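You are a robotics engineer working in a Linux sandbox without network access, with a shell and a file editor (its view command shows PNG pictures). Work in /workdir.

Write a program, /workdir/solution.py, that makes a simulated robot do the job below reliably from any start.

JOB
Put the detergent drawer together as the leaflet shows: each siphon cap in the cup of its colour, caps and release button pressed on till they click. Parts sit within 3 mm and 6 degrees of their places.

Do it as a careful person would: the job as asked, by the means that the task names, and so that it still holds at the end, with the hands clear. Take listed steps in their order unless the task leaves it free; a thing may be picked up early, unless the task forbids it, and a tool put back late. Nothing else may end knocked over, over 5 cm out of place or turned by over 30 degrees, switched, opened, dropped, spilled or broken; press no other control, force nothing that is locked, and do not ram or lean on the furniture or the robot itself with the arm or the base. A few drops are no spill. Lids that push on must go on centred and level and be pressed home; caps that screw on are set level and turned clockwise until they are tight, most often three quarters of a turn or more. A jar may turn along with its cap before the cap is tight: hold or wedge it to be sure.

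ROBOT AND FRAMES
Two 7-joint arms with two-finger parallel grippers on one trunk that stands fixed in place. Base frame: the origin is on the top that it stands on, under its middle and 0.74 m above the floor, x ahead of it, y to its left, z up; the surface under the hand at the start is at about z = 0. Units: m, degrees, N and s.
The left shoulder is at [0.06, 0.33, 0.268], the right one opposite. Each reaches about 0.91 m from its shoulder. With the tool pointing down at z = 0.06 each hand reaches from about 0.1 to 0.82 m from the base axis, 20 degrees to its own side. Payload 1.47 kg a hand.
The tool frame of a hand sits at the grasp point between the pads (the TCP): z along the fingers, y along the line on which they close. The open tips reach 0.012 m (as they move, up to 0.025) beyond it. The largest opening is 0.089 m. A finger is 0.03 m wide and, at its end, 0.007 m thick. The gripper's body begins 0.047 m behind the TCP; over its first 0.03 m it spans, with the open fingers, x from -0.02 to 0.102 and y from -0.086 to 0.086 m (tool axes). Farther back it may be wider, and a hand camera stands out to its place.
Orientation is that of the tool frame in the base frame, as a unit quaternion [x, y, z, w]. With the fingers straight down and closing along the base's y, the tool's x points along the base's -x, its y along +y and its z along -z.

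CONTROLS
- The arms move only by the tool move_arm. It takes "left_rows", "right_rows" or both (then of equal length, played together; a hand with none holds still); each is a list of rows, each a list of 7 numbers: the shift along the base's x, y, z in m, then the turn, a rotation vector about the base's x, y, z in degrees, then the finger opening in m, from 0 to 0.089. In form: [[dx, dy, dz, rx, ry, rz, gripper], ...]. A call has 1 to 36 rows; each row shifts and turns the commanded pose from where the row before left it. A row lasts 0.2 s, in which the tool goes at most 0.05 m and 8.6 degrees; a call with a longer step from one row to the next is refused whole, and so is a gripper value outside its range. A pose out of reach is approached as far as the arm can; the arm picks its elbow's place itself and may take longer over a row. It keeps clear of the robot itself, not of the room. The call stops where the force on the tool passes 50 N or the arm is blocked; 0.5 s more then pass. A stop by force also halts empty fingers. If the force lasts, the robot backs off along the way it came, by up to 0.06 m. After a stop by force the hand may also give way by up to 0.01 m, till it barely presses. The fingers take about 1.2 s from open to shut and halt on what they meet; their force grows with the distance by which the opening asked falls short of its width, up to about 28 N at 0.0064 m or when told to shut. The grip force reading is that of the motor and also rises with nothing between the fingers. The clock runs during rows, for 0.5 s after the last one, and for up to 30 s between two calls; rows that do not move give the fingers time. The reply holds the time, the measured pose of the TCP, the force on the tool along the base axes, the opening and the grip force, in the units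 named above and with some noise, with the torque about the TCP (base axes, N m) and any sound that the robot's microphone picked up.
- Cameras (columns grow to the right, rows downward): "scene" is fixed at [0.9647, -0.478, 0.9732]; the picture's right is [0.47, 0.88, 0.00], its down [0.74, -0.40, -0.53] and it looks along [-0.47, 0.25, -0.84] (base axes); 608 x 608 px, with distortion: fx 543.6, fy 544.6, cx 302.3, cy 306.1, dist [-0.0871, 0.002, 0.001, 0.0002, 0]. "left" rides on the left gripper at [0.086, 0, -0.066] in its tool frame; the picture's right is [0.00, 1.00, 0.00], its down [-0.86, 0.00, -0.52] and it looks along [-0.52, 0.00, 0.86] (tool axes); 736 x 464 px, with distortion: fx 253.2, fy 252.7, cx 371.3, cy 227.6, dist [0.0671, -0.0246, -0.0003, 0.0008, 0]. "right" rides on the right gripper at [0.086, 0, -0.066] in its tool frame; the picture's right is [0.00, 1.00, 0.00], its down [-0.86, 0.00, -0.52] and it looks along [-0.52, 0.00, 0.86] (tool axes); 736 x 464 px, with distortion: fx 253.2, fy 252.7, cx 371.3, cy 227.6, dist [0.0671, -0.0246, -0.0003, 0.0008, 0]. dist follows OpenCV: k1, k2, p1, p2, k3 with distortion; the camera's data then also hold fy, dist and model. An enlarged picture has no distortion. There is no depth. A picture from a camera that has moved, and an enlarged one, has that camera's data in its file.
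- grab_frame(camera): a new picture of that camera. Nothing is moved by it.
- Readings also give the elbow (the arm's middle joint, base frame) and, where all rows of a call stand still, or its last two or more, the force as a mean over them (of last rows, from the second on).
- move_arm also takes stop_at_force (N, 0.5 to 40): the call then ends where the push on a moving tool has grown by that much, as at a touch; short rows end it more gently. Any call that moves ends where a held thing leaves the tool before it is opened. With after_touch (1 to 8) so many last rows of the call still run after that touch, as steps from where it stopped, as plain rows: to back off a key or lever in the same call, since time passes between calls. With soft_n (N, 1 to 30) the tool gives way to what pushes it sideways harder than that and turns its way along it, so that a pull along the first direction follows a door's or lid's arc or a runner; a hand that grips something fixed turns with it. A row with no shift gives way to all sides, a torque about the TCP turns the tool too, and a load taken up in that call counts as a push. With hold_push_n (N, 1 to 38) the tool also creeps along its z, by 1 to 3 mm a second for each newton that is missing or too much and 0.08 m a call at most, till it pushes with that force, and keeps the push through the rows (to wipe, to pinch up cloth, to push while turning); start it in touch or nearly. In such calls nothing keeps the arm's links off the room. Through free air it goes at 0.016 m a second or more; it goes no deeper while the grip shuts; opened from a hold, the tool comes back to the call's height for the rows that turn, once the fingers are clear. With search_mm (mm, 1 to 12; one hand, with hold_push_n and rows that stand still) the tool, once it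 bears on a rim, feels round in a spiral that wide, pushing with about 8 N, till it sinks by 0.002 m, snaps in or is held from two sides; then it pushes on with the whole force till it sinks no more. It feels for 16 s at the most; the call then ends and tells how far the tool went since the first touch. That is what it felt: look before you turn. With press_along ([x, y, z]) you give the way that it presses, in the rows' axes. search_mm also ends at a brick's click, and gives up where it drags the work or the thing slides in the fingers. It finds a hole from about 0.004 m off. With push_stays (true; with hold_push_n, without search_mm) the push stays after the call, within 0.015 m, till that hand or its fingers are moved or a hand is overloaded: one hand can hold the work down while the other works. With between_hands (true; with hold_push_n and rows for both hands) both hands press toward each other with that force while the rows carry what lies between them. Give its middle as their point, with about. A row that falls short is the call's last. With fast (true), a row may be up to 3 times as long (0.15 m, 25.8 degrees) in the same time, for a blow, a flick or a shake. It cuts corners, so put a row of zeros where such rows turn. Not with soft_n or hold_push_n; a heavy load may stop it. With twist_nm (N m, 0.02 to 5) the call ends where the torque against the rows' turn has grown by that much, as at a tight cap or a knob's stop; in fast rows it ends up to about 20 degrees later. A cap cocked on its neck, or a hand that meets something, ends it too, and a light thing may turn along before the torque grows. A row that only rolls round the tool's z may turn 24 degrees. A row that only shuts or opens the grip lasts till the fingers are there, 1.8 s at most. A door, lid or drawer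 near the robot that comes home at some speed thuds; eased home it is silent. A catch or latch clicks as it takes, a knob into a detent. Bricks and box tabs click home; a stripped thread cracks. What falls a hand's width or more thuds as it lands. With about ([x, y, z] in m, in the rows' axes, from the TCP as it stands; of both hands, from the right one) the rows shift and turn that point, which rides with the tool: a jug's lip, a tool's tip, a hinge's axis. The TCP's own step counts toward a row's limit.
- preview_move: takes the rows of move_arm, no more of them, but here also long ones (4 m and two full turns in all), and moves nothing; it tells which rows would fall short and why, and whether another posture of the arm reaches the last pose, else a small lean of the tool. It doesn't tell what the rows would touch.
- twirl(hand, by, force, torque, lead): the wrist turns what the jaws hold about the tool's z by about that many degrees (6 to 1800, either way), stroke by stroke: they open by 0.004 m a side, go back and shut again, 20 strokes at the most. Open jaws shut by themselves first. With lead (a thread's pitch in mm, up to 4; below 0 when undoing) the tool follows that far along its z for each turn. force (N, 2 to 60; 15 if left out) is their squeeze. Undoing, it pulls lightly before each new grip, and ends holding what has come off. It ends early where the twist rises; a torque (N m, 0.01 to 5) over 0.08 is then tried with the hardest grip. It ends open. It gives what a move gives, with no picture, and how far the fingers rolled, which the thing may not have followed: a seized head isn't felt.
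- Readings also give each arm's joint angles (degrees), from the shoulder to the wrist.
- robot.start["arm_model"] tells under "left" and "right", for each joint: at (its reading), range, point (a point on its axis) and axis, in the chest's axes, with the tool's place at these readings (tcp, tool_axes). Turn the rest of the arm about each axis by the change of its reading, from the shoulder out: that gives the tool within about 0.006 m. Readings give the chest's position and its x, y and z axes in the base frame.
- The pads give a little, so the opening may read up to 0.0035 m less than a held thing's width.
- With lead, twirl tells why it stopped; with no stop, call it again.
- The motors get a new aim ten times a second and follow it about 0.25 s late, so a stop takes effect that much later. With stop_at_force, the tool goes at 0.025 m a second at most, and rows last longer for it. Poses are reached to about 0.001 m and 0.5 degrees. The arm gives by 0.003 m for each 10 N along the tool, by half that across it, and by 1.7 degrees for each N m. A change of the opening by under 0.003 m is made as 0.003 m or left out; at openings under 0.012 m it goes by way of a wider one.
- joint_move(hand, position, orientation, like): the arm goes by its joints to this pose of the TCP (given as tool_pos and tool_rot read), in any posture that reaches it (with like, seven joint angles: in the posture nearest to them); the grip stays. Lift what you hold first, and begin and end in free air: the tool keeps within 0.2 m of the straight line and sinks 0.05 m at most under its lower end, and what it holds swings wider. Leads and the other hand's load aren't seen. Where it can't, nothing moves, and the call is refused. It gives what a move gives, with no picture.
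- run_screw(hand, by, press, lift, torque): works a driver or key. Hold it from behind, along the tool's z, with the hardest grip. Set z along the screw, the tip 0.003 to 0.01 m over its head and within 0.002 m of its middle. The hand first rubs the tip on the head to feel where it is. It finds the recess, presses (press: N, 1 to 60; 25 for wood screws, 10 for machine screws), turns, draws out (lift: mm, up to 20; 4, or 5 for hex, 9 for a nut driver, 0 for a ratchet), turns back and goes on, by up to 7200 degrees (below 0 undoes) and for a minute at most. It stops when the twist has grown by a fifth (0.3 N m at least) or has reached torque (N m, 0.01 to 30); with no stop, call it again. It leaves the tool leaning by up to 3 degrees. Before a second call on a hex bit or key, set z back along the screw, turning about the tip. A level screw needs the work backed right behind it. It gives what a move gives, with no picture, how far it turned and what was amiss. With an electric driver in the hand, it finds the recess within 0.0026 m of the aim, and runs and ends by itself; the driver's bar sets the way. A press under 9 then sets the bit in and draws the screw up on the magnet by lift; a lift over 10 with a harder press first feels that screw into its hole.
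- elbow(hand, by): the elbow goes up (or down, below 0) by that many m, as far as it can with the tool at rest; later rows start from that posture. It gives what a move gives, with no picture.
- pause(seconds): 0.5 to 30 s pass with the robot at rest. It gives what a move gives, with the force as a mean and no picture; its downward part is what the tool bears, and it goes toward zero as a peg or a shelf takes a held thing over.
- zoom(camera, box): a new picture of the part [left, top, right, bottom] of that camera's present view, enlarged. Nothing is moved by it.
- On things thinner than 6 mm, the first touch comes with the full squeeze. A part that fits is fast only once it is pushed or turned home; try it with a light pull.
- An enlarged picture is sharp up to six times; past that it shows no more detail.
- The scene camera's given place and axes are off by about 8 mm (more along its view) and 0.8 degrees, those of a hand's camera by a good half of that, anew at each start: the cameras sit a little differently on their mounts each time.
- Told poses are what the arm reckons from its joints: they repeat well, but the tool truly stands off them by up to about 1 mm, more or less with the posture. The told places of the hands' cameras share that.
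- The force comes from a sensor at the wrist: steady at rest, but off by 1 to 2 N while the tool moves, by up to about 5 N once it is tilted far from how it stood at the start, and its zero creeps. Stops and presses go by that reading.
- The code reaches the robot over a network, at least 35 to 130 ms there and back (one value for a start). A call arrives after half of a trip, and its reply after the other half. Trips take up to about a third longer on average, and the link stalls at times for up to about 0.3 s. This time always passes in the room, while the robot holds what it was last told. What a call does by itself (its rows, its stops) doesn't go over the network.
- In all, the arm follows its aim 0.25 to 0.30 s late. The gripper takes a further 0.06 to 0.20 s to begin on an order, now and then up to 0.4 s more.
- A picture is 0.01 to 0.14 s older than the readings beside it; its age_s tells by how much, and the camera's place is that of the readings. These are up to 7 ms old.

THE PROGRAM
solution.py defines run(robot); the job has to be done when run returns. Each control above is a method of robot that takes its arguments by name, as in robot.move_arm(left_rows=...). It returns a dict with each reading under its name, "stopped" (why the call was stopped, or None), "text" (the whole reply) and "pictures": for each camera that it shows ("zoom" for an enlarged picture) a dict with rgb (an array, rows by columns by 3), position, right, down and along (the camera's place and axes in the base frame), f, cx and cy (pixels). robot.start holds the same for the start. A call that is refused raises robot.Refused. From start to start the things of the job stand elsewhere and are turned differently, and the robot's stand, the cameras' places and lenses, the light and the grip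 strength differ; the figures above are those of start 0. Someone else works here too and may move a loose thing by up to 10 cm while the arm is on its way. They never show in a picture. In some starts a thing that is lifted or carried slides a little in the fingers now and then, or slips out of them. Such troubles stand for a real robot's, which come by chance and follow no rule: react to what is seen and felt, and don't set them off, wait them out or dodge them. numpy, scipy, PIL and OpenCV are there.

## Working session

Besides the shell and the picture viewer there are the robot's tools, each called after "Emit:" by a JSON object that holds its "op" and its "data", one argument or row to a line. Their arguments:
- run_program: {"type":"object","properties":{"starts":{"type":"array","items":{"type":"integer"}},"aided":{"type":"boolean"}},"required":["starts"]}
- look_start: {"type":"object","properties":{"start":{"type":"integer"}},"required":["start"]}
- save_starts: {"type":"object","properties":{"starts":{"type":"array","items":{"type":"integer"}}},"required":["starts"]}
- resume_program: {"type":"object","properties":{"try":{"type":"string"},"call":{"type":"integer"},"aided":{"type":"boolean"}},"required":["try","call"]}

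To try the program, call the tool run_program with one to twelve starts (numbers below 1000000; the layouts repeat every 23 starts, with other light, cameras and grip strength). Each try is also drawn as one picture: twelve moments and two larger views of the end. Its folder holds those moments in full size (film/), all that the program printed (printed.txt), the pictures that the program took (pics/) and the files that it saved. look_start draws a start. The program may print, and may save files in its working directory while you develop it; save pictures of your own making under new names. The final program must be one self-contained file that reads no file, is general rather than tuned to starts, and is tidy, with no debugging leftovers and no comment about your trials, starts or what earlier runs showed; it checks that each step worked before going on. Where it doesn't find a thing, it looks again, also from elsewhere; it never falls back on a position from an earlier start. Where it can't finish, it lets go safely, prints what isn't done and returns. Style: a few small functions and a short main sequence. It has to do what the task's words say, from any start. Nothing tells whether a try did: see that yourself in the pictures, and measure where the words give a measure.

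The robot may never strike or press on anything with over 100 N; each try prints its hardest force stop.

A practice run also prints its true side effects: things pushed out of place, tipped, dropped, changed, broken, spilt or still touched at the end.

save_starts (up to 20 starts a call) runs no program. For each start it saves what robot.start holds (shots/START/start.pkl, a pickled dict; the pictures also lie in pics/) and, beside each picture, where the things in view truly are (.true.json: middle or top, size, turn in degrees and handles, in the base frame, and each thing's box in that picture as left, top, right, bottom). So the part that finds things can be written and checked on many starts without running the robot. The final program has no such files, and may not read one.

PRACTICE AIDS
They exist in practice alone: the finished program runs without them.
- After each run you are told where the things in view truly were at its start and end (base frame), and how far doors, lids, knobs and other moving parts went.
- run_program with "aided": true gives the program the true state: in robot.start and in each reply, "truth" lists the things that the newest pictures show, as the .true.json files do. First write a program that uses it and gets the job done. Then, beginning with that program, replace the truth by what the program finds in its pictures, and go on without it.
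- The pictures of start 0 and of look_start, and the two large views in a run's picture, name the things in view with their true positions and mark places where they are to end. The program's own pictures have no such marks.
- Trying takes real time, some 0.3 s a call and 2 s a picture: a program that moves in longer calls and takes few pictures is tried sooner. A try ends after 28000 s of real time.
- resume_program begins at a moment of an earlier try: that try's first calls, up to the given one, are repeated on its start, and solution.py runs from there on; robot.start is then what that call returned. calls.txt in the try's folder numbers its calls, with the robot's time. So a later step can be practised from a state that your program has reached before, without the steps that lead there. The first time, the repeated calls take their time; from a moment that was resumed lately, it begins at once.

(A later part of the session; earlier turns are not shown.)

```bash
cd /workdir && cat src/c_vision.py
```

```text
# ---------------------------------------------------------------- seeing

# Colours are the logarithms of red and blue over green. HUES gives each strong colour's hue and least saturation.
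TABLE_TINT, BROWN, ASIDE = np.array([[.19, -.22], [2.25, -2.6], [.76, .65]])
HUES = {'blue': (137, .3), 'green': (-142, .35), 'red': (-2, .6), 'orange': (-63, .75)}
# How far a pose may be off, in shift and turn.
UNMOVED, ON_TABLE = np.array([[.8, .8, .4, .2, .2, .5], [5, 5, .5, .3, .3, 6]])
SNUG, LOOSE, ASKEW = np.array([[.7, .7, .3, .4, .4, .7], [2, 2, 5, 4, 4, 3], [5, 5, 8, 12, 12, 8]])
GRIPPED = np.array([[1, .7, .4, 1, 2, 1], [5, 1.5, 6, 3, 10, 3], [10, 2, 10, 4, 25, 4]])
SEEN = .62
LEAFLET_LEAN = pose(turn=-30 * X)
LEAFLET = as_boxes([(-210, 210, 0, 150, 0, 305)])
Fit = namedtuple('Fit', 'T quality evidence')


class View:
    """An undistorted picture with its camera's pose. Its colours are taken relative to the table's."""

    def __init__(self, picture, mount, cast):
        self.told = pose(1000 * np.asarray(picture['position']))
        self.told[:3, :3] = np.transpose([picture['right'], picture['down'], picture['along']])
        self.T = self.told @ mount
        self.focal, self.middle = picture['f'], np.array([picture['cx'], picture['cy']])
        self.rgb = cv2.GaussianBlur(picture['rgb'].astype('f4'), (0, 0), .8)
        self.size = np.array(self.rgb.shape[1::-1])
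        self.chroma = np.log((self.rgb[..., ::2] + 4) / (self.rgb[..., 1:2] + 4))
        self.cast, self.colours = cast, {}
        self.clear = np.ones(self.size[::-1], bool)

    def leave_out(self, solids, within=np.inf):
        self.clear &= ~self.outline(solids, within)

    def project(self, points):
        local = carry(inv(self.T), points)
        return self.focal * local[..., :2] / np.maximum(local[..., 2:], 5) + self.middle

    def on_level(self, pixel, height):
        """Where the pixel's ray comes down to that height."""
        ray = self.T[:3, :3] @ [*(pixel - self.middle) / self.focal, 1]
        return self.T[:3, 3] + ray * (height - self.T[2, 3]) / min(ray[2], -1e-3)

    def scale(self, point):
        return self.focal / max(5, carry(inv(self.T), point)[0, 2])

    def sample(self, image, pixels):
        """The image's values at the pixels; 0 beyond its border."""
        x, y = np.moveaxis(np.clip(np.rint(pixels), 0, self.size - 1).astype(int), -1, 0)
        return image[y, x] * (abs(pixels - self.size / 2) < self.size / 2 - 2).all(-1)

    def outline(self, solids, within=np.inf):
        """The pixels that are covered by those convex solids that begin within a distance."""
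        mask = np.zeros(self.size[::-1], 'u1')
        for points in solids:
            depths = carry(inv(self.T), points)[:, 2]
            if depths.max() > 20 and depths.min() < within:
                cv2.fillConvexPoly(mask, cv2.convexHull(self.project(points).astype('i4')), 1)
        return mask > 0

    def shows(self, colour):
        """How far each pixel has a colour, from 0 to 1."""
        if colour not in self.colours:
            chroma, lit = np.float32(self.chroma - self.cast), self.rgb.max(2)
            if colour == 'table':
                share = (lit > 30) & (abs(chroma @ BROWN - 1.2) < .55) & (abs(chroma @ ASIDE) < .065)
            elif colour == 'white':
                share = np.clip(1.25 - chroma @ BROWN / .7, 0, 1) * ((lit > 50) & (chroma @ BROWN > -.9) & (abs(chroma @ ASIDE) < .12))
            else:
                hue, least = HUES[colour]
                along = chroma @ pose(turn=hue * Z)[:2, 0]
                share = (lit > 25) & (along > least) & (along > .88 * norm(chroma))
            self.colours[colour] = np.float32(share)
        return self.colours[colour]

    def spots(self, colour):
        """The places of the patches of a colour, each with a vote that grows with the bare table round it."""
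        _, labels, stats, middles = cv2.connectedComponentsWithStats(np.uint8((self.shows(colour) > .5) & self.clear))
        for label in np.flatnonzero(stats[1:, 4] > 12) + 1:
            place = self.on_level(middles[label], 18)
            if (700 if colour == 'white' else 80) < stats[label, 4] / self.scale(place) ** 2 < 40000 and norm(place[:2]) < 1150:
                near, far = (cv2.dilate(np.uint8(labels == label), np.ones((k, k))) for k in (7, 13))
                border = (far > near) & self.clear
                yield [*place, .1 + self.shows('table')[border].sum() / (border.sum() + 20)]


def colour_cast(views):
    """A camera's colour cast, from the table's brown in its views."""
    chroma = np.vstack([view.chroma[view.clear & (view.rgb[..., 1] > 40)][::11] for view in views])
    chroma = chroma[(abs(chroma @ ASIDE) < .12) & (abs(chroma @ BROWN - 1.2) < 1)]
    brown = chroma[np.argsort(chroma @ BROWN)][int(.7 * len(chroma)):int(.95 * len(chroma))].mean(0)
    for _ in range(3):
        brown = np.average(chroma, 0, np.exp(-(norm(chroma - brown) / .05) ** 2) + 1e-12)
    return brown - TABLE_TINT


def likely_spots(views, colour):
    """The places where the views show patches of a colour, with their votes, the likeliest first."""
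    spots = np.array([spot for view in views for spot in view.spots(colour)]).reshape(-1, 4)
    while len(spots):
        near = norm(spots[:, None, :2] - spots[:, :2]) < 40
        group = near[(near @ spots[:, 3]).argmax()]
        yield np.average(spots[group, :3], 0, spots[group, 3]), spots[group, 3].sum()
        spots = spots[~group]


def anneal(score, first, scatters, count=500):
    """Looks for the best-scoring row: keeps the best few and scatters new ones round them, ever more narrowly."""
    rows = first
    for stage, scatter in enumerate(scatters):
        best = rows[np.argsort(-score(rows, stage))[:25]]
        rows = np.vstack([best, best[chance.integers(len(best), size=count)] + chance.normal(size=(count, len(scatter))) @ scatter])
    return rows[score(rows, len(scatters)).argmax()]


def find_leaflet(views):
    """The pose of the leaflet's foot: where a leaning white board with bare table round it fits all views."""
    along, up = np.linspace(-190, 190, 7), np.array([20, 70, 130])
    face = [(x, 0, z) for x in along for z in (6, 18, 110, 200, 280)] + [(s * x, 0, z) for s in (-1, 1) for x in (206, 196) for z in up]
    beside = [(s * x, 0, z) for s in (-1, 1) for x in (215, 228) for z in up]
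    before = [(x, y, 0) for x in along for y in (-5, -16)]
    points = np.vstack([carry(LEAFLET_LEAN, np.array(face + beside)), before])
    weights = np.r_[np.ones(len(face)), np.full(len(beside), -2), np.full(len(before), -1.5)]
    signs = [(view.shows('white') - view.shows('table')) * view.clear for view in views]

    def score(rows, stage):
        placed = carry(pose(rows * [1, 1, 0], rows * Z), points)
        return sum(view.sample(sign, view.project(placed)) for view, sign in zip(views, signs)) @ weights

    first = chance.uniform([0, -900, 0], [1000, 900, 360], (20000, 3))
    best = anneal(score, first, [np.diag([k, k, k / 3]) for k in (30, 20, 12, 8, 4, 2)], 1200)
    return pose(best * [1, 1, 0], best * Z)


def find_table(views, leaflet):
    """The table's frame, turned about as the leaflet is, and the box of its top in that frame."""
    signs = [(2 * view.shows('table') - 1) * view.clear for view in views]
    along, beside = np.linspace(-1, 1, 31)[:, None, None] * X, np.array([-45, -25, -10, 10, 25, 45])

    def border(frame, side, span, nearest):
        """How clearly the table ends on one side, and how far off."""
        distances = nearest + np.arange(0, 640, 8)
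        points = carry(frame @ pose(turn=side * Z), span * along + (distances[:, None, None] + beside)[..., None] * Y)
        seen = sum(view.sample(sign, view.project(points)) for view, sign in zip(views, signs))
        scores = np.clip(seen, -2, 2).sum(1) @ -np.sign(beside)
        return scores.max(), distances[scores.argmax()]

    frames = leaflet @ pose(turn=np.arange(-30, 31, 1.5)[:, None] * Z)
    frame = max(frames, key=lambda T: border(T, 0, 650, 150)[0] + border(T, 180, 650, 250)[0])
    left, right, front, back = (border(frame, *side)[1] for side in ((90, 250, 400), (-90, 250, 400), (180, 650, 250), (0, 650, 150)))
    return frame, as_boxes([(-left, right, -front, back, 0, 0)])


def guesses(view, thing, spot, others):
    """The resting poses near a spot whose silhouettes best match the patch of the thing's colour."""
    shrink = min(1, np.clip(thing.radius, 20, 45) / thing.radius / view.scale(spot))
    known = view.outline([carry(other.T, solid) for other in others for solid in other.solids
                          if other.colour == thing.colour and other not in thing.riders])
    share = view.shows(thing.colour)
    contrast = np.tanh(8 * (share - cv2.blur(share, (int(5 / shrink) * 2 + 1,) * 2)))
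    signs = (share - .5 + contrast / 2) * (view.clear & ~known)
    half = int(1.5 * thing.radius * view.scale(spot) * shrink) + 6
    span = half + int((thing.radius / 2 + 45) * view.scale(spot) * shrink)
    pixel = view.project(spot)[0]
    signs = cv2.resize(signs, None, fx=shrink, fy=shrink, interpolation=cv2.INTER_AREA)
    signs = cv2.warpAffine(signs, np.c_[np.eye(2), span - ((pixel + .5) * shrink - .5)], (2 * span + 1,) * 2)
    found = []
    for rest, spin in itertools.product(thing.rests, spins(6 if thing.radius > 60 else 12)):
        centre = thing.centre(spin @ rest)
        T = pose(view.on_level(pixel, centre[2]) - centre) @ spin @ rest
        shape = np.zeros((2 * half + 1,) * 2, 'u1')
        for solid in thing.solids:
            hull = cv2.convexHull(np.int32(((view.project(carry(T, solid)) - pixel) * shrink + half) * 8))
            cv2.fillConvexPoly(shape, hull, 1, shift=3)
        outer, inner = cv2.dilate(shape, np.ones((7, 7))) - shape, shape - cv2.erode(shape, np.ones((7, 7)))
        match = cv2.matchTemplate(signs, np.float32(shape / shape.sum() + inner / inner.sum() - 2 * outer / outer.sum()) / 4, cv2.TM_CCORR)
        _, score, _, at = cv2.minMaxLoc(match)
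        found.append((score, pose(view.on_level(pixel + (np.array(at) + half - span) / shrink, centre[2]) - centre) @ spin @ rest))
    found.sort(key=lambda entry: -entry[0])
    chosen = []
    for score, T in found:
        if score > max(.2, found[0][0] - .15) and len(chosen) < 12 and all(thing.apart(T, old) > .45 * thing.radius for old in chosen):
            chosen.append(T)
    return chosen


class Edges:
    """The edges of a thing and its riders as they should show in a view, and the picture's own edges across them."""

    def __init__(self, view, thing, T, others):
        self.view, members, eye = view, [thing, *thing.riders], view.T[:3, 3]
        self.colour = np.max([view.shows(colour) for colour in {member.colour for member in members}], 0)
        poses = {other: other.T for other in others} | {rider: T @ inv(thing.T) @ rider.T for rider in thing.riders} | {thing: T}
        seen = [member.edges_seen(poses[member], eye) for member in members]
        owners = np.repeat(members, [len(points) for points, *_ in seen])
        points, tangents, normals, outline = map(np.concatenate, zip(*seen))
        shown = view.sample(view.clear, view.project(points))
        for other, there in poses.items():
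            shown &= (owners == other) | ~hidden(carry(inv(there), points), carry(inv(there), eye)[0], other.cores).any(1)
        self.share = shown.mean()
        self.points = points[shown]
        self.pixels = view.project(self.points)
        self.stretch = view.project(self.points + tangents[shown]) - self.pixels
        self.along, self.weights = unit(self.stretch), norm(self.stretch) * np.where(outline[shown], 1, .5)
        self.across = self.along[:, ::-1] * [1, -1]
        outward = view.project(self.points + normals[shown]) - self.pixels
        self.across *= np.where((outward * self.across).sum(1) < 0, -1, 1)[:, None]

    def slopes(self, about):
        """How far each point moves across its edge, in pixels, for a shift and a turn of the thing."""
        view = self.view
        depth = carry(inv(view.T), self.points)[:, 2:]
        slope = np.c_[view.focal * self.across, -((self.pixels - view.middle) * self.across).sum(1)] / depth @ view.T[:3, :3].T
        return np.c_[slope, np.radians(np.cross(self.points - about, slope))]

    def peaks(self, reach):
        """The strength and the exact offset of the picture's edges within reach pixels of each point."""
        offsets = np.arange(-reach - 4, reach + 5)
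        line = self.pixels[:, None] + self.across[:, None] * offsets[:, None]

        def read(image, aside):
            return cv2.remap(image, np.float32(line + aside * self.along[:, None]), None, cv2.INTER_LINEAR, borderMode=cv2.BORDER_REPLICATE)

        colour = sum(read(self.view.rgb, aside) for aside in (-2, 0, 2)) / 3
        rise = norm(colour[:, 4:-2] - colour[:, 2:-4]) * 90 / (colour[:, 3:-3].max(2) + 40)
        before, here, after = rise[:, :-2], rise[:, 1:-1], rise[:, 2:]
        strength = np.clip((here - 1.5) / (here + 2), 0, 1) * (here >= before) * (here > after)
        exact = offsets[4:-4] + np.clip((before - after) / np.minimum(2 * (before + after - 2 * here), -1e-6), -.5, .5)
        coloured = np.minimum(1, 2 * read(self.colour, 0))
        return strength * (.4 + .6 * np.maximum(coloured[:, 1:-7], coloured[:, 3:-5])), exact


def fit(views, thing, T, spread, others=(), axes=np.eye(3)):
    """Moves the thing's model from pose T onto the edges in the views.

    spread tells how far T may be off in shift and turn along the axes. The answer holds the pose, the share of the
    model's edges that was found, and the evidence: the length found, less the length missed.
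    """
    start, about, state = T, thing.centre(T), np.zeros(6)
    basis = np.kron(np.eye(2), axes) * spread
    scale = np.mean([view.scale(about) for view in views])
    close = max(1.2, .3 * scale)
    for search in (1, .3, 0, 0, 0):
        sides = [edges for view in views if len((edges := Edges(view, thing, T, others)).points) > 14]
        if not sides:
            return Fit(start, 0, -1000)
        J = np.vstack([edges.slopes(thing.centre(T)) for edges in sides]) @ basis
        lengths = np.concatenate([edges.weights for edges in sides])
        reach = int(np.clip(2.5 * search * norm(J).max(), 3 * close, 110))
        strength, offsets = map(np.vstack, zip(*[edges.peaks(reach) for edges in sides]))
        rows, weights = np.arange(len(J)), lengths / lengths.sum()
        if search:
            widths = np.geomspace(max(close, reach / 9), close, 5)
            blurred = [np.minimum(1, 2.5 * w * cv2.GaussianBlur(np.float32(strength), (6 * int(w) + 3, 1), w)) for w in widths]
            scatters = [np.linalg.cholesky(inv(np.eye(6) * 4 + J.T * weights @ J / w ** 2)).T for w in widths[:-1]]

            def score(steps, stage):
                found = blurred[stage][rows, np.clip(np.rint(steps @ J.T) + reach, 0, 2 * reach).astype(int)]
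                return found @ weights - .004 * ((state + steps) ** 2).sum(1)

            step = anneal(score, search * chance.normal(size=(1200, 6)) * chance.random((1200, 1)) ** .3, scatters, 300)
        else:
            nearest = (strength * np.exp(-(offsets / (2 * close)) ** 2)).argmax(1)
            strength, offsets, step = strength[rows, nearest], offsets[rows, nearest], np.zeros(6)
            for _ in range(4):
                trust = 200 / close ** 2 * weights * strength / (1 + (1.5 * (offsets - J @ step) / close) ** 2)
                step = np.linalg.solve(J.T * trust @ J + np.eye(6), J.T * trust @ offsets - state)
            quality = weights @ (np.minimum(1, 2 * strength) * (abs(offsets - J @ step) < close))
        state += step
        T = moved(start, *(basis @ state).reshape(2, 3), about)
    return Fit(T, quality * min(1, max(edges.share for edges in sides) / .2), (2 * quality - 1) * lengths.sum() / scale)


def best_fit(view, thing, tries, others, axes=np.eye(3)):
    """Fits from each pair of pose and spread in turn; a later fit has to be clearly better to count."""
    best = None
    for T, spread in tries:
        found = fit([view], thing, T, spread, others, axes)
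        if best is None or found.evidence > best.evidence + .1 * abs(best.evidence) + 3:
            best = found
        if best.quality > .93:
            break
    return best


def recognise(view, thing, spot, spread, others):
    """The fitted poses of the thing near a spot with their qualities, best first."""
    fits = [fit([view], thing, T, spread, others) for T in guesses(view, thing, spot, others)]
    return sorted(fits, key=lambda found: -found.evidence)


class Search:
    """Looks for a part that may lie in any way on or in the known things, by the edges which those leave unexplained."""

    def __init__(self, views, part, spot, others):
        self.views, self.part, self.spot, self.others = views, part, spot, others
        self.origin = spot[:2] - 250
        self.ground = np.zeros((500, 500), 'f4')
        for solid in sorted((carry(other.T, solid) for other in others for solid in other.solids), key=lambda solid: solid[:, 2].max()):
            cv2.fillConvexPoly(self.ground, cv2.convexHull(np.int32((solid[:, :2] - self.origin) * 8)), solid[:, 2].max(), shift=3)
        self.shades = [self.shade(view.T[:3, 3]) for view in views]
        self.distances = [self.edge_distances(view) for view in views]
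        self.skin = part.edges[:, :3] + part.edges[:, 12:13] * unit(part.edges[:, 6:9] + part.edges[:, 9:12])

    def at(self, chart, points):
        x, y = np.moveaxis(np.clip(points[..., :2] - self.origin + .5, 0, 499).astype(int), -1, 0)
        return chart[y, x]

    def shade(self, eye):
        """Up to what height each place is hidden from the eye."""
        ground = cv2.erode(self.ground, np.ones((2, 2)))
        nearer = ((t, cv2.warpAffine(ground, np.c_[(1 - t) * np.eye(2), t * (eye[:2] - self.origin)], ground.shape, flags=cv2.WARP_INVERSE_MAP))
                  for t in np.arange(.01, 64 / eye[2], .005))
        return np.max([(heights - t * eye[2]) / (1 - t) for t, heights in nearer], 0)

    def edge_distances(self, view):
        """For eight directions: how far each pixel is from an unexplained edge that runs that way beside the part's colour."""
        rgb, scale = cv2.GaussianBlur(view.rgb, (0, 0), .8), view.scale(self.spot)
        slopes = np.array([cv2.Sobel(rgb, -1, k, 1 - k) for k in (1, 0)]) * 500 / (rgb.max(2, keepdims=True) + 40)
        dx, dy = np.take_along_axis(slopes, (slopes ** 2).sum(0).argmax(2)[None, ..., None], 3)[..., 0]
        found = (cv2.Canny(np.int16(dx), np.int16(dy), 30, 55, L2gradient=True) > 0) & view.clear
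        found &= cv2.dilate(view.shows(self.part.colour), np.ones((7, 7))) > .3
        known = [Edges(view, other, other.T, self.others) for other in self.others if norm(other.centre() - self.spot) < 300]
        distances = []
        for x, y in spins(22.5)[:8, :2, 0]:
            explained = np.zeros(found.shape, 'u1')
            for edges in known:
                ends = edges.pixels[:, None] + edges.stretch[:, None] * [[-.6], [.6]]
                cv2.polylines(explained, list(np.int32(ends[abs(edges.along @ [x, y]) > .9] + .5)), False, 1, int(scale) + 2)
            wanted = found & (abs(dx * x + dy * y) < .3 * np.hypot(dx, dy)) & (explained == 0)
            distances.append(cv2.distanceTransform(np.uint8(~wanted), cv2.DIST_L2, 3) / scale)
        return np.minimum(distances, 100)

    def landed(self, T):
        """The poses moved up or down till the part just touches what lies under it."""
        points = carry(T, self.skin)
        return raised(T, (self.at(self.ground, points) - points[..., 2]).max(-1))

    def nudged(self, T, shift, turn):
        """The poses changed at random by about a shift sideways, and a turn that moves the part's ends by about as much."""
        half = self.part.outer[0, 1]
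        turns = chance.normal(size=T.shape[:-2] + (3,)) * np.degrees(turn / np.sqrt(half @ half - half ** 2))
        return self.landed(pose(chance.normal(size=turns.shape) * shift) @ T @ pose(self.part.middle, turns) @ pose(-self.part.middle))

    def score(self, T, blur, rows):
        """For each pose: the length of the part's edges that the views show, less some for those that they miss."""
        total = -.5 * self.part.centre(T)[:, 2]
        for view, shade, distances in zip(self.views, self.shades, self.distances):
            points, _, outline, shown = self.part.edges_facing(carry(inv(T), view.T[:3, 3]), rows)
            points = carry(T, points)
            pixels = view.project(points)
            stretch = view.project(points + self.part.edges[rows, 3:6] @ T[:, :3, :3].swapaxes(1, 2)) - pixels
            shown &= view.sample(view.clear, pixels) & (points[..., 2] > self.at(shade, points))
            x, y = np.moveaxis(np.clip(pixels + .5, 0, view.size - 1).astype(int), -1, 0)
            way = np.rint(np.arctan2(stretch[..., 1], stretch[..., 0]) * 8 / np.pi).astype(int) % 8
            match = np.exp(-(distances[way, y, x] / blur) ** 2) - .3
            total += (shown * (1 + outline) * norm(stretch) * match).sum(1) / view.scale(self.spot)
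        return total

    def candidates(self, count=16000):
        """A few likely poses: many are strewn about and let settle, then the better ones climb toward the edges."""
        part = self.part
        T = pose(turn=chance.uniform(0, 360, (count, 1)) * Z) @ np.array([pose(), *part.rests])[chance.integers(len(part.rests) + 1, size=count)]
        T = self.nudged(pose(self.spot + chance.normal(size=(count, 3)) * 40 - part.centre(T)) @ T, 0, 10)
        for turn in (12, 8, 6, 4):
            lower = self.nudged(T, 0, turn)
            T = np.where((part.centre(lower)[:, 2] < part.centre(T)[:, 2])[:, None, None], lower, T)
        broods = T[:, None]
        for blur, keep in zip(np.geomspace(9, 1.3, 12), np.geomspace(500, 30, 12).astype(int)):
            rows = chance.permutation(len(part.edges))[:130]
            T = broods.reshape(-1, 4, 4)
            scores = np.concatenate([self.score(T[k:k + 500], blur, rows) for k in range(0, len(T), 500)]).reshape(len(broods), -1)
            best = broods[np.arange(len(broods)), scores.argmax(1)][np.argsort(-scores.max(1))[:keep], None]
            broods = np.concatenate([best, self.nudged(np.repeat(best, 3000 // keep, 1), blur / 2.5, blur / 2.5)], 1)
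        chosen = []
        for T in best[:, 0]:
            if len(chosen) < 5 and all(norm(carry(T - old, part.outer[0, 0] + [0 * Z, 9 * Z])).max() > 4 for old in chosen):
                chosen.append(T)
        return chosen


def unearth(views, part, spot, others):
    """The best fit near a spot of a part that is astray; it may also have fallen into its seat."""
    tries = [(T, LOOSE) for T in Search(views, part, spot, others).candidates()]
    if norm(part.centre(part.home()) - spot) < 150:
        tries += [(part.home(), SNUG), (raised(part.home(), 6), LOOSE), (raised(part.home(), part.entry / 2), LOOSE)]
    best = max((fit(views, part, T, spread, others) for T, spread in tries), key=lambda found: found.evidence)
    return max(best, *[fit(views, part, T, LOOSE, others) for T in part.flips(best.T)], key=lambda found: found.evidence)
```

```bash
cd /workdir && cat src/d_scene.py
```

```text
# ---------------------------------------------------------------- knowing where things are

class Bench:
    """The table with its things, the arm that works there, and the ways of looking at them."""

    def __init__(self, robot):
        self.robot = robot
        self.arm, self.idle = Arm(robot, 'left'), Arm(robot, 'right')
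        self.arm.other, self.idle.other = self.idle, self.arm
        self.drawer, self.block = make_drawer(), make_block()
        self.parts = make_parts(self.drawer)
        self.things = [self.drawer, self.block, *self.parts]
        self.leaflet, self.table, self.overview = None, None, []
        self.scene_box = [0, 0, *robot.start['pictures']['scene']['rgb'].shape[1::-1]]
        self.spread = np.array([8, 8, 5, 1, 1, 6])

    def others(self, thing):
        return [other for other in self.things if other.known and other is not thing]

    def leaflet_solids(self):
        if self.leaflet is None:
            return []
        return [carry(self.leaflet, np.array([(x, y, z) for x in (-218, 218) for y, z in ((-6, 0), (150, 275), (215, 0))]))]

    def view(self, points=None, arm=None, with_leaflet=False):
        """A hand camera's picture, enlarged to just hold the points."""
        arm = arm or self.arm
        focal, centre, size = arm.lens
        middle, half, within = size / 2, size / 2, np.inf
        if points is not None:
            local = carry(inv(arm.T @ CAMERA @ arm.mount), points)
            pixels = np.clip(1.02 * focal * local[:, :2] / np.maximum(local[:, 2:], 5) + centre, 0, size)
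            within = local[:, 2].max()
            half = size / 2 * np.clip(((np.ptp(pixels, axis=0) + 12) / size).max(), 1 / 6, 1)
            middle = np.clip((pixels.min(0) + pixels.max(0)) / 2, half, size - half)
        box = np.clip([middle - half, middle + half], 0, size).ravel().tolist()
        view = View(self.robot.zoom(camera=arm.side, box=box)['pictures']['zoom'], arm.mount, arm.cast)
        arm.T = view.told @ inv(CAMERA)
        arm.bias = arm.T[:3, 3] - arm.told
        if arm.load:
            arm.load.T = arm.T @ arm.grip
        view.leave_out(arm.solids(.7)[:-3] + arm.other.solids(6) + ([] if with_leaflet else self.leaflet_solids()), within)
        return view

    def view_of(self, *things, margin=6):
        return self.view(np.vstack([carry(thing.T, corners(thing.outer + [0 * Z, [margin] * 3])) for thing in things]), with_leaflet=True)

    def scene_view(self):
        view = View(self.robot.zoom(camera='scene', box=self.scene_box)['pictures']['zoom'], np.eye(4), 0)
        view.leave_out(self.arm.solids(12) + self.idle.solids(12) + self.leaflet_solids())
        view.cast = colour_cast([view])
        return view

    def in_sight(self, tools, postures, spot):
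        """Whether the camera, at each tool pose, has a free line to the spot."""
        arm, eyes = self.arm, (tools @ CAMERA)[:, :3, 3]
        line = spot + np.linspace(.1, .8, 8)[:, None] * (eyes - spot)[:, None]
        fixed, own = arm.fixed_balls(), arm.balls(arm.frames(postures))[:, arm.link < 4]
        gaps = [(norm(line[:, :, None] - fixed[:, :3]) - fixed[:, 3]).min((1, 2)),
                (norm(line[:, :, None] - own[:, None]) - arm.radii[arm.link < 4]).min((1, 2)),
                *[ball_gap(carry(inv(T), line), 0, solid) for T, solid in arm.room]]
        return np.min(gaps, 0) > 20

    def has_view(self, spot):
        arm = self.arm
        x, y, depth = carry(inv(arm.T @ CAMERA), spot)[0]
        ray = (arm.T @ CAMERA)[:3, 3] - spot
        return (abs(x) < .9 * depth and -.65 * depth < y < .1 * depth and norm(ray) < 520 and ray[2] > .7 * norm(ray)
                and self.in_sight(arm.T[None], arm.q, spot)[0])

    def face(self, spot, distance, heading=None):
        """Points the hand at a spot from above; with a heading, so that the camera stands about on that side."""
        leans = np.vstack([pose()[None], *[spins(60) @ pose(turn=lean * X) @ inv(spins(60)) for lean in (20, 40)]])
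        tools = (pose(spot) @ leans[:, None] @ spins(45) @ DOWN @ pose(-distance * Z)).reshape(-1, 4, 4)
        postures, cost = self.arm.reach(tools, self.arm.boxes())
        cost += 4 * (1 + tools[:, 2, 2]) + np.where(self.in_sight(tools, postures, spot), 0, 5)
        if heading is not None:
            cost -= 3 * tools[:, :3, 0] @ pose(turn=heading * Z)[:3, 0]
        cost[carry(tools, corners(self.arm.boxes()))[..., 2].min(1) < HEADROOM] = np.inf
        if np.isinf(cost.min()):
            raise Setback('no view of that place')
        self.arm.travel(postures[cost.argmin()])

    def heading(self):
        return np.degrees(np.arctan2(self.arm.T[1, 0], self.arm.T[0, 0]))

    def survey(self):
        """Looks all round with both hands raised, and finds the leaflet and the side on which the work lies."""
        arms = self.arm, self.idle
        turns = [115 * np.sign(arm.q[6]) * arm.signs[6] * Z for arm in arms]
        views = {arm: [] for arm in arms}
        for step in range(3):
            rows = {}
            for arm, turn in zip(arms, turns):
                rows.update(arm.rows(0 * Z, turn, 5) if step else arm.rows((450 - arm.T[2, 3]) * Z, 0 * Z, 5))
            reply = self.robot.move_arm(**rows)
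            for arm in arms:
                arm.read(reply)
            for arm in arms:
                views[arm].append(self.view(arm=arm))
        for arm in arms:
            arm.cast = colour_cast(views[arm])
            for view in views[arm]:
                view.cast = arm.cast
        self.overview = [self.scene_view(), *views[self.arm], *views[self.idle]]
        self.leaflet = find_leaflet(self.overview)
        for view in self.overview:
            view.leave_out(self.leaflet_solids())
        self.table = find_table(self.overview, self.leaflet)
        self.fence()
        spots = [(*spot, vote) for colour in HUES for spot, vote in likely_spots(self.overview, colour) if self.inside(spot) > 0]
        if sum(y * vote for _, y, _, vote in spots) < 0:
            self.arm, self.idle = self.idle, self.arm
        self.park(np.array(spots))
        return views[self.arm]

    def inside(self, spots):
        """How far the spots lie within the table's edges."""
        frame, ((middle, half),) = self.table
        return (half - abs(carry(inv(frame), spots) - middle))[:, :2].min(1)

    def fence(self):
        """Tells the arms where the leaflet, the wall behind the table and the neighbouring benches are."""
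        frame, top = self.table
        (left, *_), (right, back, _) = corners(top)[[0, -1]]
        walls = as_boxes([(-3000, 3000, back - 30, 3000, 0, 3000), (-3000, left - 250, -3000, 3000, 0, 3000),
                          (right + 250, 3000, -3000, 3000, 0, 3000)])
        self.arm.room = self.idle.room = [(self.leaflet @ LEAFLET_LEAN, LEAFLET), (frame, walls)]

    def measure_leaflet(self):
        """Corrects the leaflet's place from close by."""
        board = Thing('leaflet', 'white', [(-210, 210, 0, 2, 0, 305, 0)])
        self.face(carry(self.leaflet, -40 * Y)[0], 300)
        found = fit([self.view(with_leaflet=True)], board, self.leaflet @ LEAFLET_LEAN, ON_TABLE * [2, 2, 1, 1, 1, .5], self.others(None))
        if found.quality > .6:
            self.leaflet = found.T @ inv(LEAFLET_LEAN)
            self.fence()

    def park(self, spots):
        """Draws the idle arm in over its own foot, turned away from the spots of the work."""
        idle = self.idle
        tools = (pose(idle.base) @ spins(30)[:, None, None] @ pose([[250, 0, 380], [350, 0, 380]])[:, None] @ spins(90) @ DOWN).reshape(-1, 4, 4)
        postures, cost = idle.reach(tools, idle.boxes())
        cost += 2 * np.exp(-abs(idle.clearance(postures, idle.boxes())) / 40) + 2 * (postures[:, 5] < 0)
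        balls = np.concatenate([idle.balls(idle.frames(postures))[:, idle.link > 2], tools[:, None, :3, 3]], 1)
        spots = np.vstack([spots, [*self.arm.base / 2, spots[:, 3].mean()]])
        cost += np.exp((400 - norm(balls[:, :, None, :2] - spots[:, :2]).min(1)) / 100) @ spots[:, 3] / spots[:, 3].mean()
        idle.travel(postures[cost.argmin()])

    def change_arms(self):
        """Parks the working arm and goes on with the other one."""
        self.arm, self.idle = self.idle, self.arm
        self.park(np.array([[*thing.centre(), 1] for thing in self.things if thing.T is not None]))

    def calibrate(self):
        """Finds how the camera truly sits on the hand, from the drawer as it shows from four sides."""
        drawer, arm, start = self.drawer, self.arm, self.heading()
        marks, sightings = corners(drawer.outer), []
        for heading in start + np.arange(1, 5) * 90:
            self.face(drawer.centre(), 170, heading)
            view = self.view_of(drawer, margin=18)
            found = fit([view], drawer, drawer.T, np.array([8, 8, 6, 2, 2, 3]))
            if found.quality < .7:
                drawer.known = False
                raise Setback('the drawer is not where it was')
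            sightings.append((view.told, carry(inv(view.T) @ found.T, marks)))

        def errors(x):
            placed = carry(pose(x[6:9], x[9] * Z), marks)
            return np.concatenate([*[(carry(told @ pose(x[:3], x[3:6]), seen) - placed).ravel() for told, seen in sightings],
                                   x[:3] / 10, x[3:6], x[8:9] * 3])

        x = least_squares(errors, [0] * 6 + [*drawer.T[:2, 3], 0, np.degrees(np.arctan2(drawer.T[1, 0], drawer.T[0, 0]))]).x
        drawer.known = abs(errors(x)[:-7]).max() < 3
        if not drawer.known:
            raise Setback('the views of the drawer disagree')
        arm.mount, self.spread = pose(x[:3], x[3:6]), ON_TABLE
        drawer.seen_at(pose(x[6:9], x[9] * Z))

    def identify(self, things, spot):
        """Tries which of the things lies at a spot, and how. Returns that thing, if any, and whether its pose is beyond doubt."""
        reach = max(thing.radius for thing in things) + 15
        view = self.view(spot + CORNERS * [reach, reach, 15] * .8)
        fits = [(found, thing) for thing in things if not thing.astray
                for found in recognise(view, thing, spot, self.spread, self.others(thing))]
        fits += [(fit([view], thing, T, spread, self.others(thing)), thing) for thing in things if thing.known
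                 for T in thing.flips(thing.T)[:4 if thing.astray else 1] for spread in (2 * UNMOVED, self.spread)]
        best, thing = max(fits, key=lambda entry: entry[0].evidence, default=(None, None))
        if best is None or best.quality < SEEN:
            return None, False
        thing.seen_at(best.T)
        rivals = [found.evidence for found, other in fits if other is not thing or thing.apart(found.T, best.T) > thing.radius / 3]
        return thing, best.evidence > max(rivals, default=0) + 10

    def explained(self, spot, colour):
        """Whether a patch of colour belongs to a known thing or lies off the table."""
        return self.inside(spot)[0] < 20 or spot[0] < -120 or any(
            ball_gap(carry(inv(thing.T), spot), 0, thing.outer) < 20 for thing in self.others(None) if thing.colour == colour)

    def find(self, things):
        """Finds those of the things that are not known: at their last places, by the overview, then by looking round."""
        for lap in range(3):
            for colour in dict.fromkeys(thing.colour for thing in things):
                last = [thing.centre() * [1, 1, 0] + 18 * Z for thing in things if thing.colour == colour and thing.T is not None and not lap]
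                spots = [spot for spot, _ in likely_spots(self.overview, colour) if not self.explained(spot, colour)]
                for spot in (last + spots)[:5 + 2 * lap]:
                    missing = [thing for thing in things if thing.colour == colour and not thing.known]
                    if missing and not self.explained(spot, colour):
                        try:
                            if lap > 1 or not self.has_view(spot):
                                self.face(spot, 260, self.heading() + 90 if lap > 1 else None)
                            self.identify(missing, spot)
                        except Setback:
                            continue
            if all(thing.known for thing in things):
                return
            self.look_round(next(thing for thing in things if not thing.known), lap)
        missing = [thing for thing in things if not thing.known]
        for thing in missing:
            thing.astray = thing.T is not None and thing is not self.drawer
        raise Setback('not found: ' + ', '.join(thing.name for thing in missing))

    def rummage(self, part, spot):
        """Looks from three sides for a part that is astray near a spot. Tells whether it was found."""
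        views, reach = [], part.radius + 75
        for heading in self.heading() + np.array([0, 120, 240]):
            self.face(spot, 80 + reach / 2, heading)
            views.append(self.view(spot + CORNERS * [reach, reach, 15] * .8))
        if norm(self.drawer.centre() - spot) < 150:
            self.track(self.drawer, [UNMOVED, ON_TABLE * .6], views[-1])
        found = unearth(views, part, spot, self.others(part))
        if found.quality > SEEN - .07:
            part.seen_at(found.T)
        return part.known

    def find_stray(self, part):
        """Finds a part that is astray: where it was last, where its colour shows, or in another thing."""
        spots = [part.centre() * [1, 1, 0] + 18 * Z]
        for lap in range(3):
            for spot in spots:
                with contextlib.suppress(Setback):
                    if self.rummage(part, spot):
                        return
            self.look_round(part, lap)
            spots = [spot for spot, _ in likely_spots(self.overview, part.colour) if not self.explained(spot, part.colour)][:2]
            holders = [*carry(self.drawer.T, np.array([[-50, 0, 18], [50, 0, 18]])),
                       *[other.centre() for other in self.others(part)[1:] if other not in self.drawer.riders]]
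            spots += sorted(holders, key=lambda spot: norm(spot - part.centre()))[:2 + 2 * lap]
        raise Setback(f'not found: {part.name}')

    def look_round(self, thing, lap):
        """Takes a new overview, from over the thing's last place at first, and from farther off in later laps."""
        middle = np.append(self.arm.base[:2] / 2 + [280, 0], 0) if thing.T is None else thing.centre() * [1, 1, 0]
        self.overview = []
        for turn in (0, 180):
            heading = self.heading() + turn + 60 * lap
            self.face(middle + (lap > 1) * 150 * pose(turn=heading * Z)[:3, 0], 330, heading)
            self.overview.append(self.view())
        self.overview.append(self.scene_view())

    def look(self, thing):
        """Makes sure of a thing's pose from close by, from other sides too while it is in doubt."""
        for turn in (0, 90, 90):
            if turn:
                self.face(thing.centre(), 110, self.heading() + turn)
            seen, sure = self.identify([thing], thing.centre())
            if not seen:
                thing.known = False
                raise Setback(f'the {thing.name} is not where it was')
            if sure:
                return

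    def track(self, thing, spreads, view=None, axes=np.eye(3)):
        """Corrects a known thing's pose by a picture. Tells whether it was seen there."""
        found = best_fit(view or self.view_of(thing), thing, [(thing.T, spread) for spread in spreads], self.others(thing), axes)
        if found.quality > SEEN:
            thing.seen_at(found.T)
        return found.quality > SEEN

    def track_drawer(self):
        before = self.drawer.T
        if not self.track(self.drawer, [UNMOVED, ON_TABLE * .6]) or self.drawer.apart(before, self.drawer.T) > 8:
            self.drawer.known = False
            raise Setback('the drawer is not where it was')

    def track_load(self, view=None):
        """Measures how the part sits in the fingers. Tells whether it was seen there."""
        arm = self.arm
        seen = self.track(arm.load, GRIPPED, view, arm.T[:3, :3])
        arm.grip = inv(arm.T) @ arm.load.T
        return seen

    def take_stock(self):
        """Gets to know the leaflet, the camera and the places of all things."""
        views = self.survey()
        for _ in range(4):
            self.find([self.drawer])
            try:
                self.calibrate()
                break
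            except Setback as setback:
                print(setback)
        for view in views:
            view.T = view.told @ self.arm.mount
        self.measure_leaflet()
        self.find(self.parts)
        divider, flap = self.parts[:2]
        self.block.seen_at(flap.T @ pose([0, 22 * np.sign(carry(inv(flap.T), divider.centre())[0, 1]), -8]))
        self.overview = []
```

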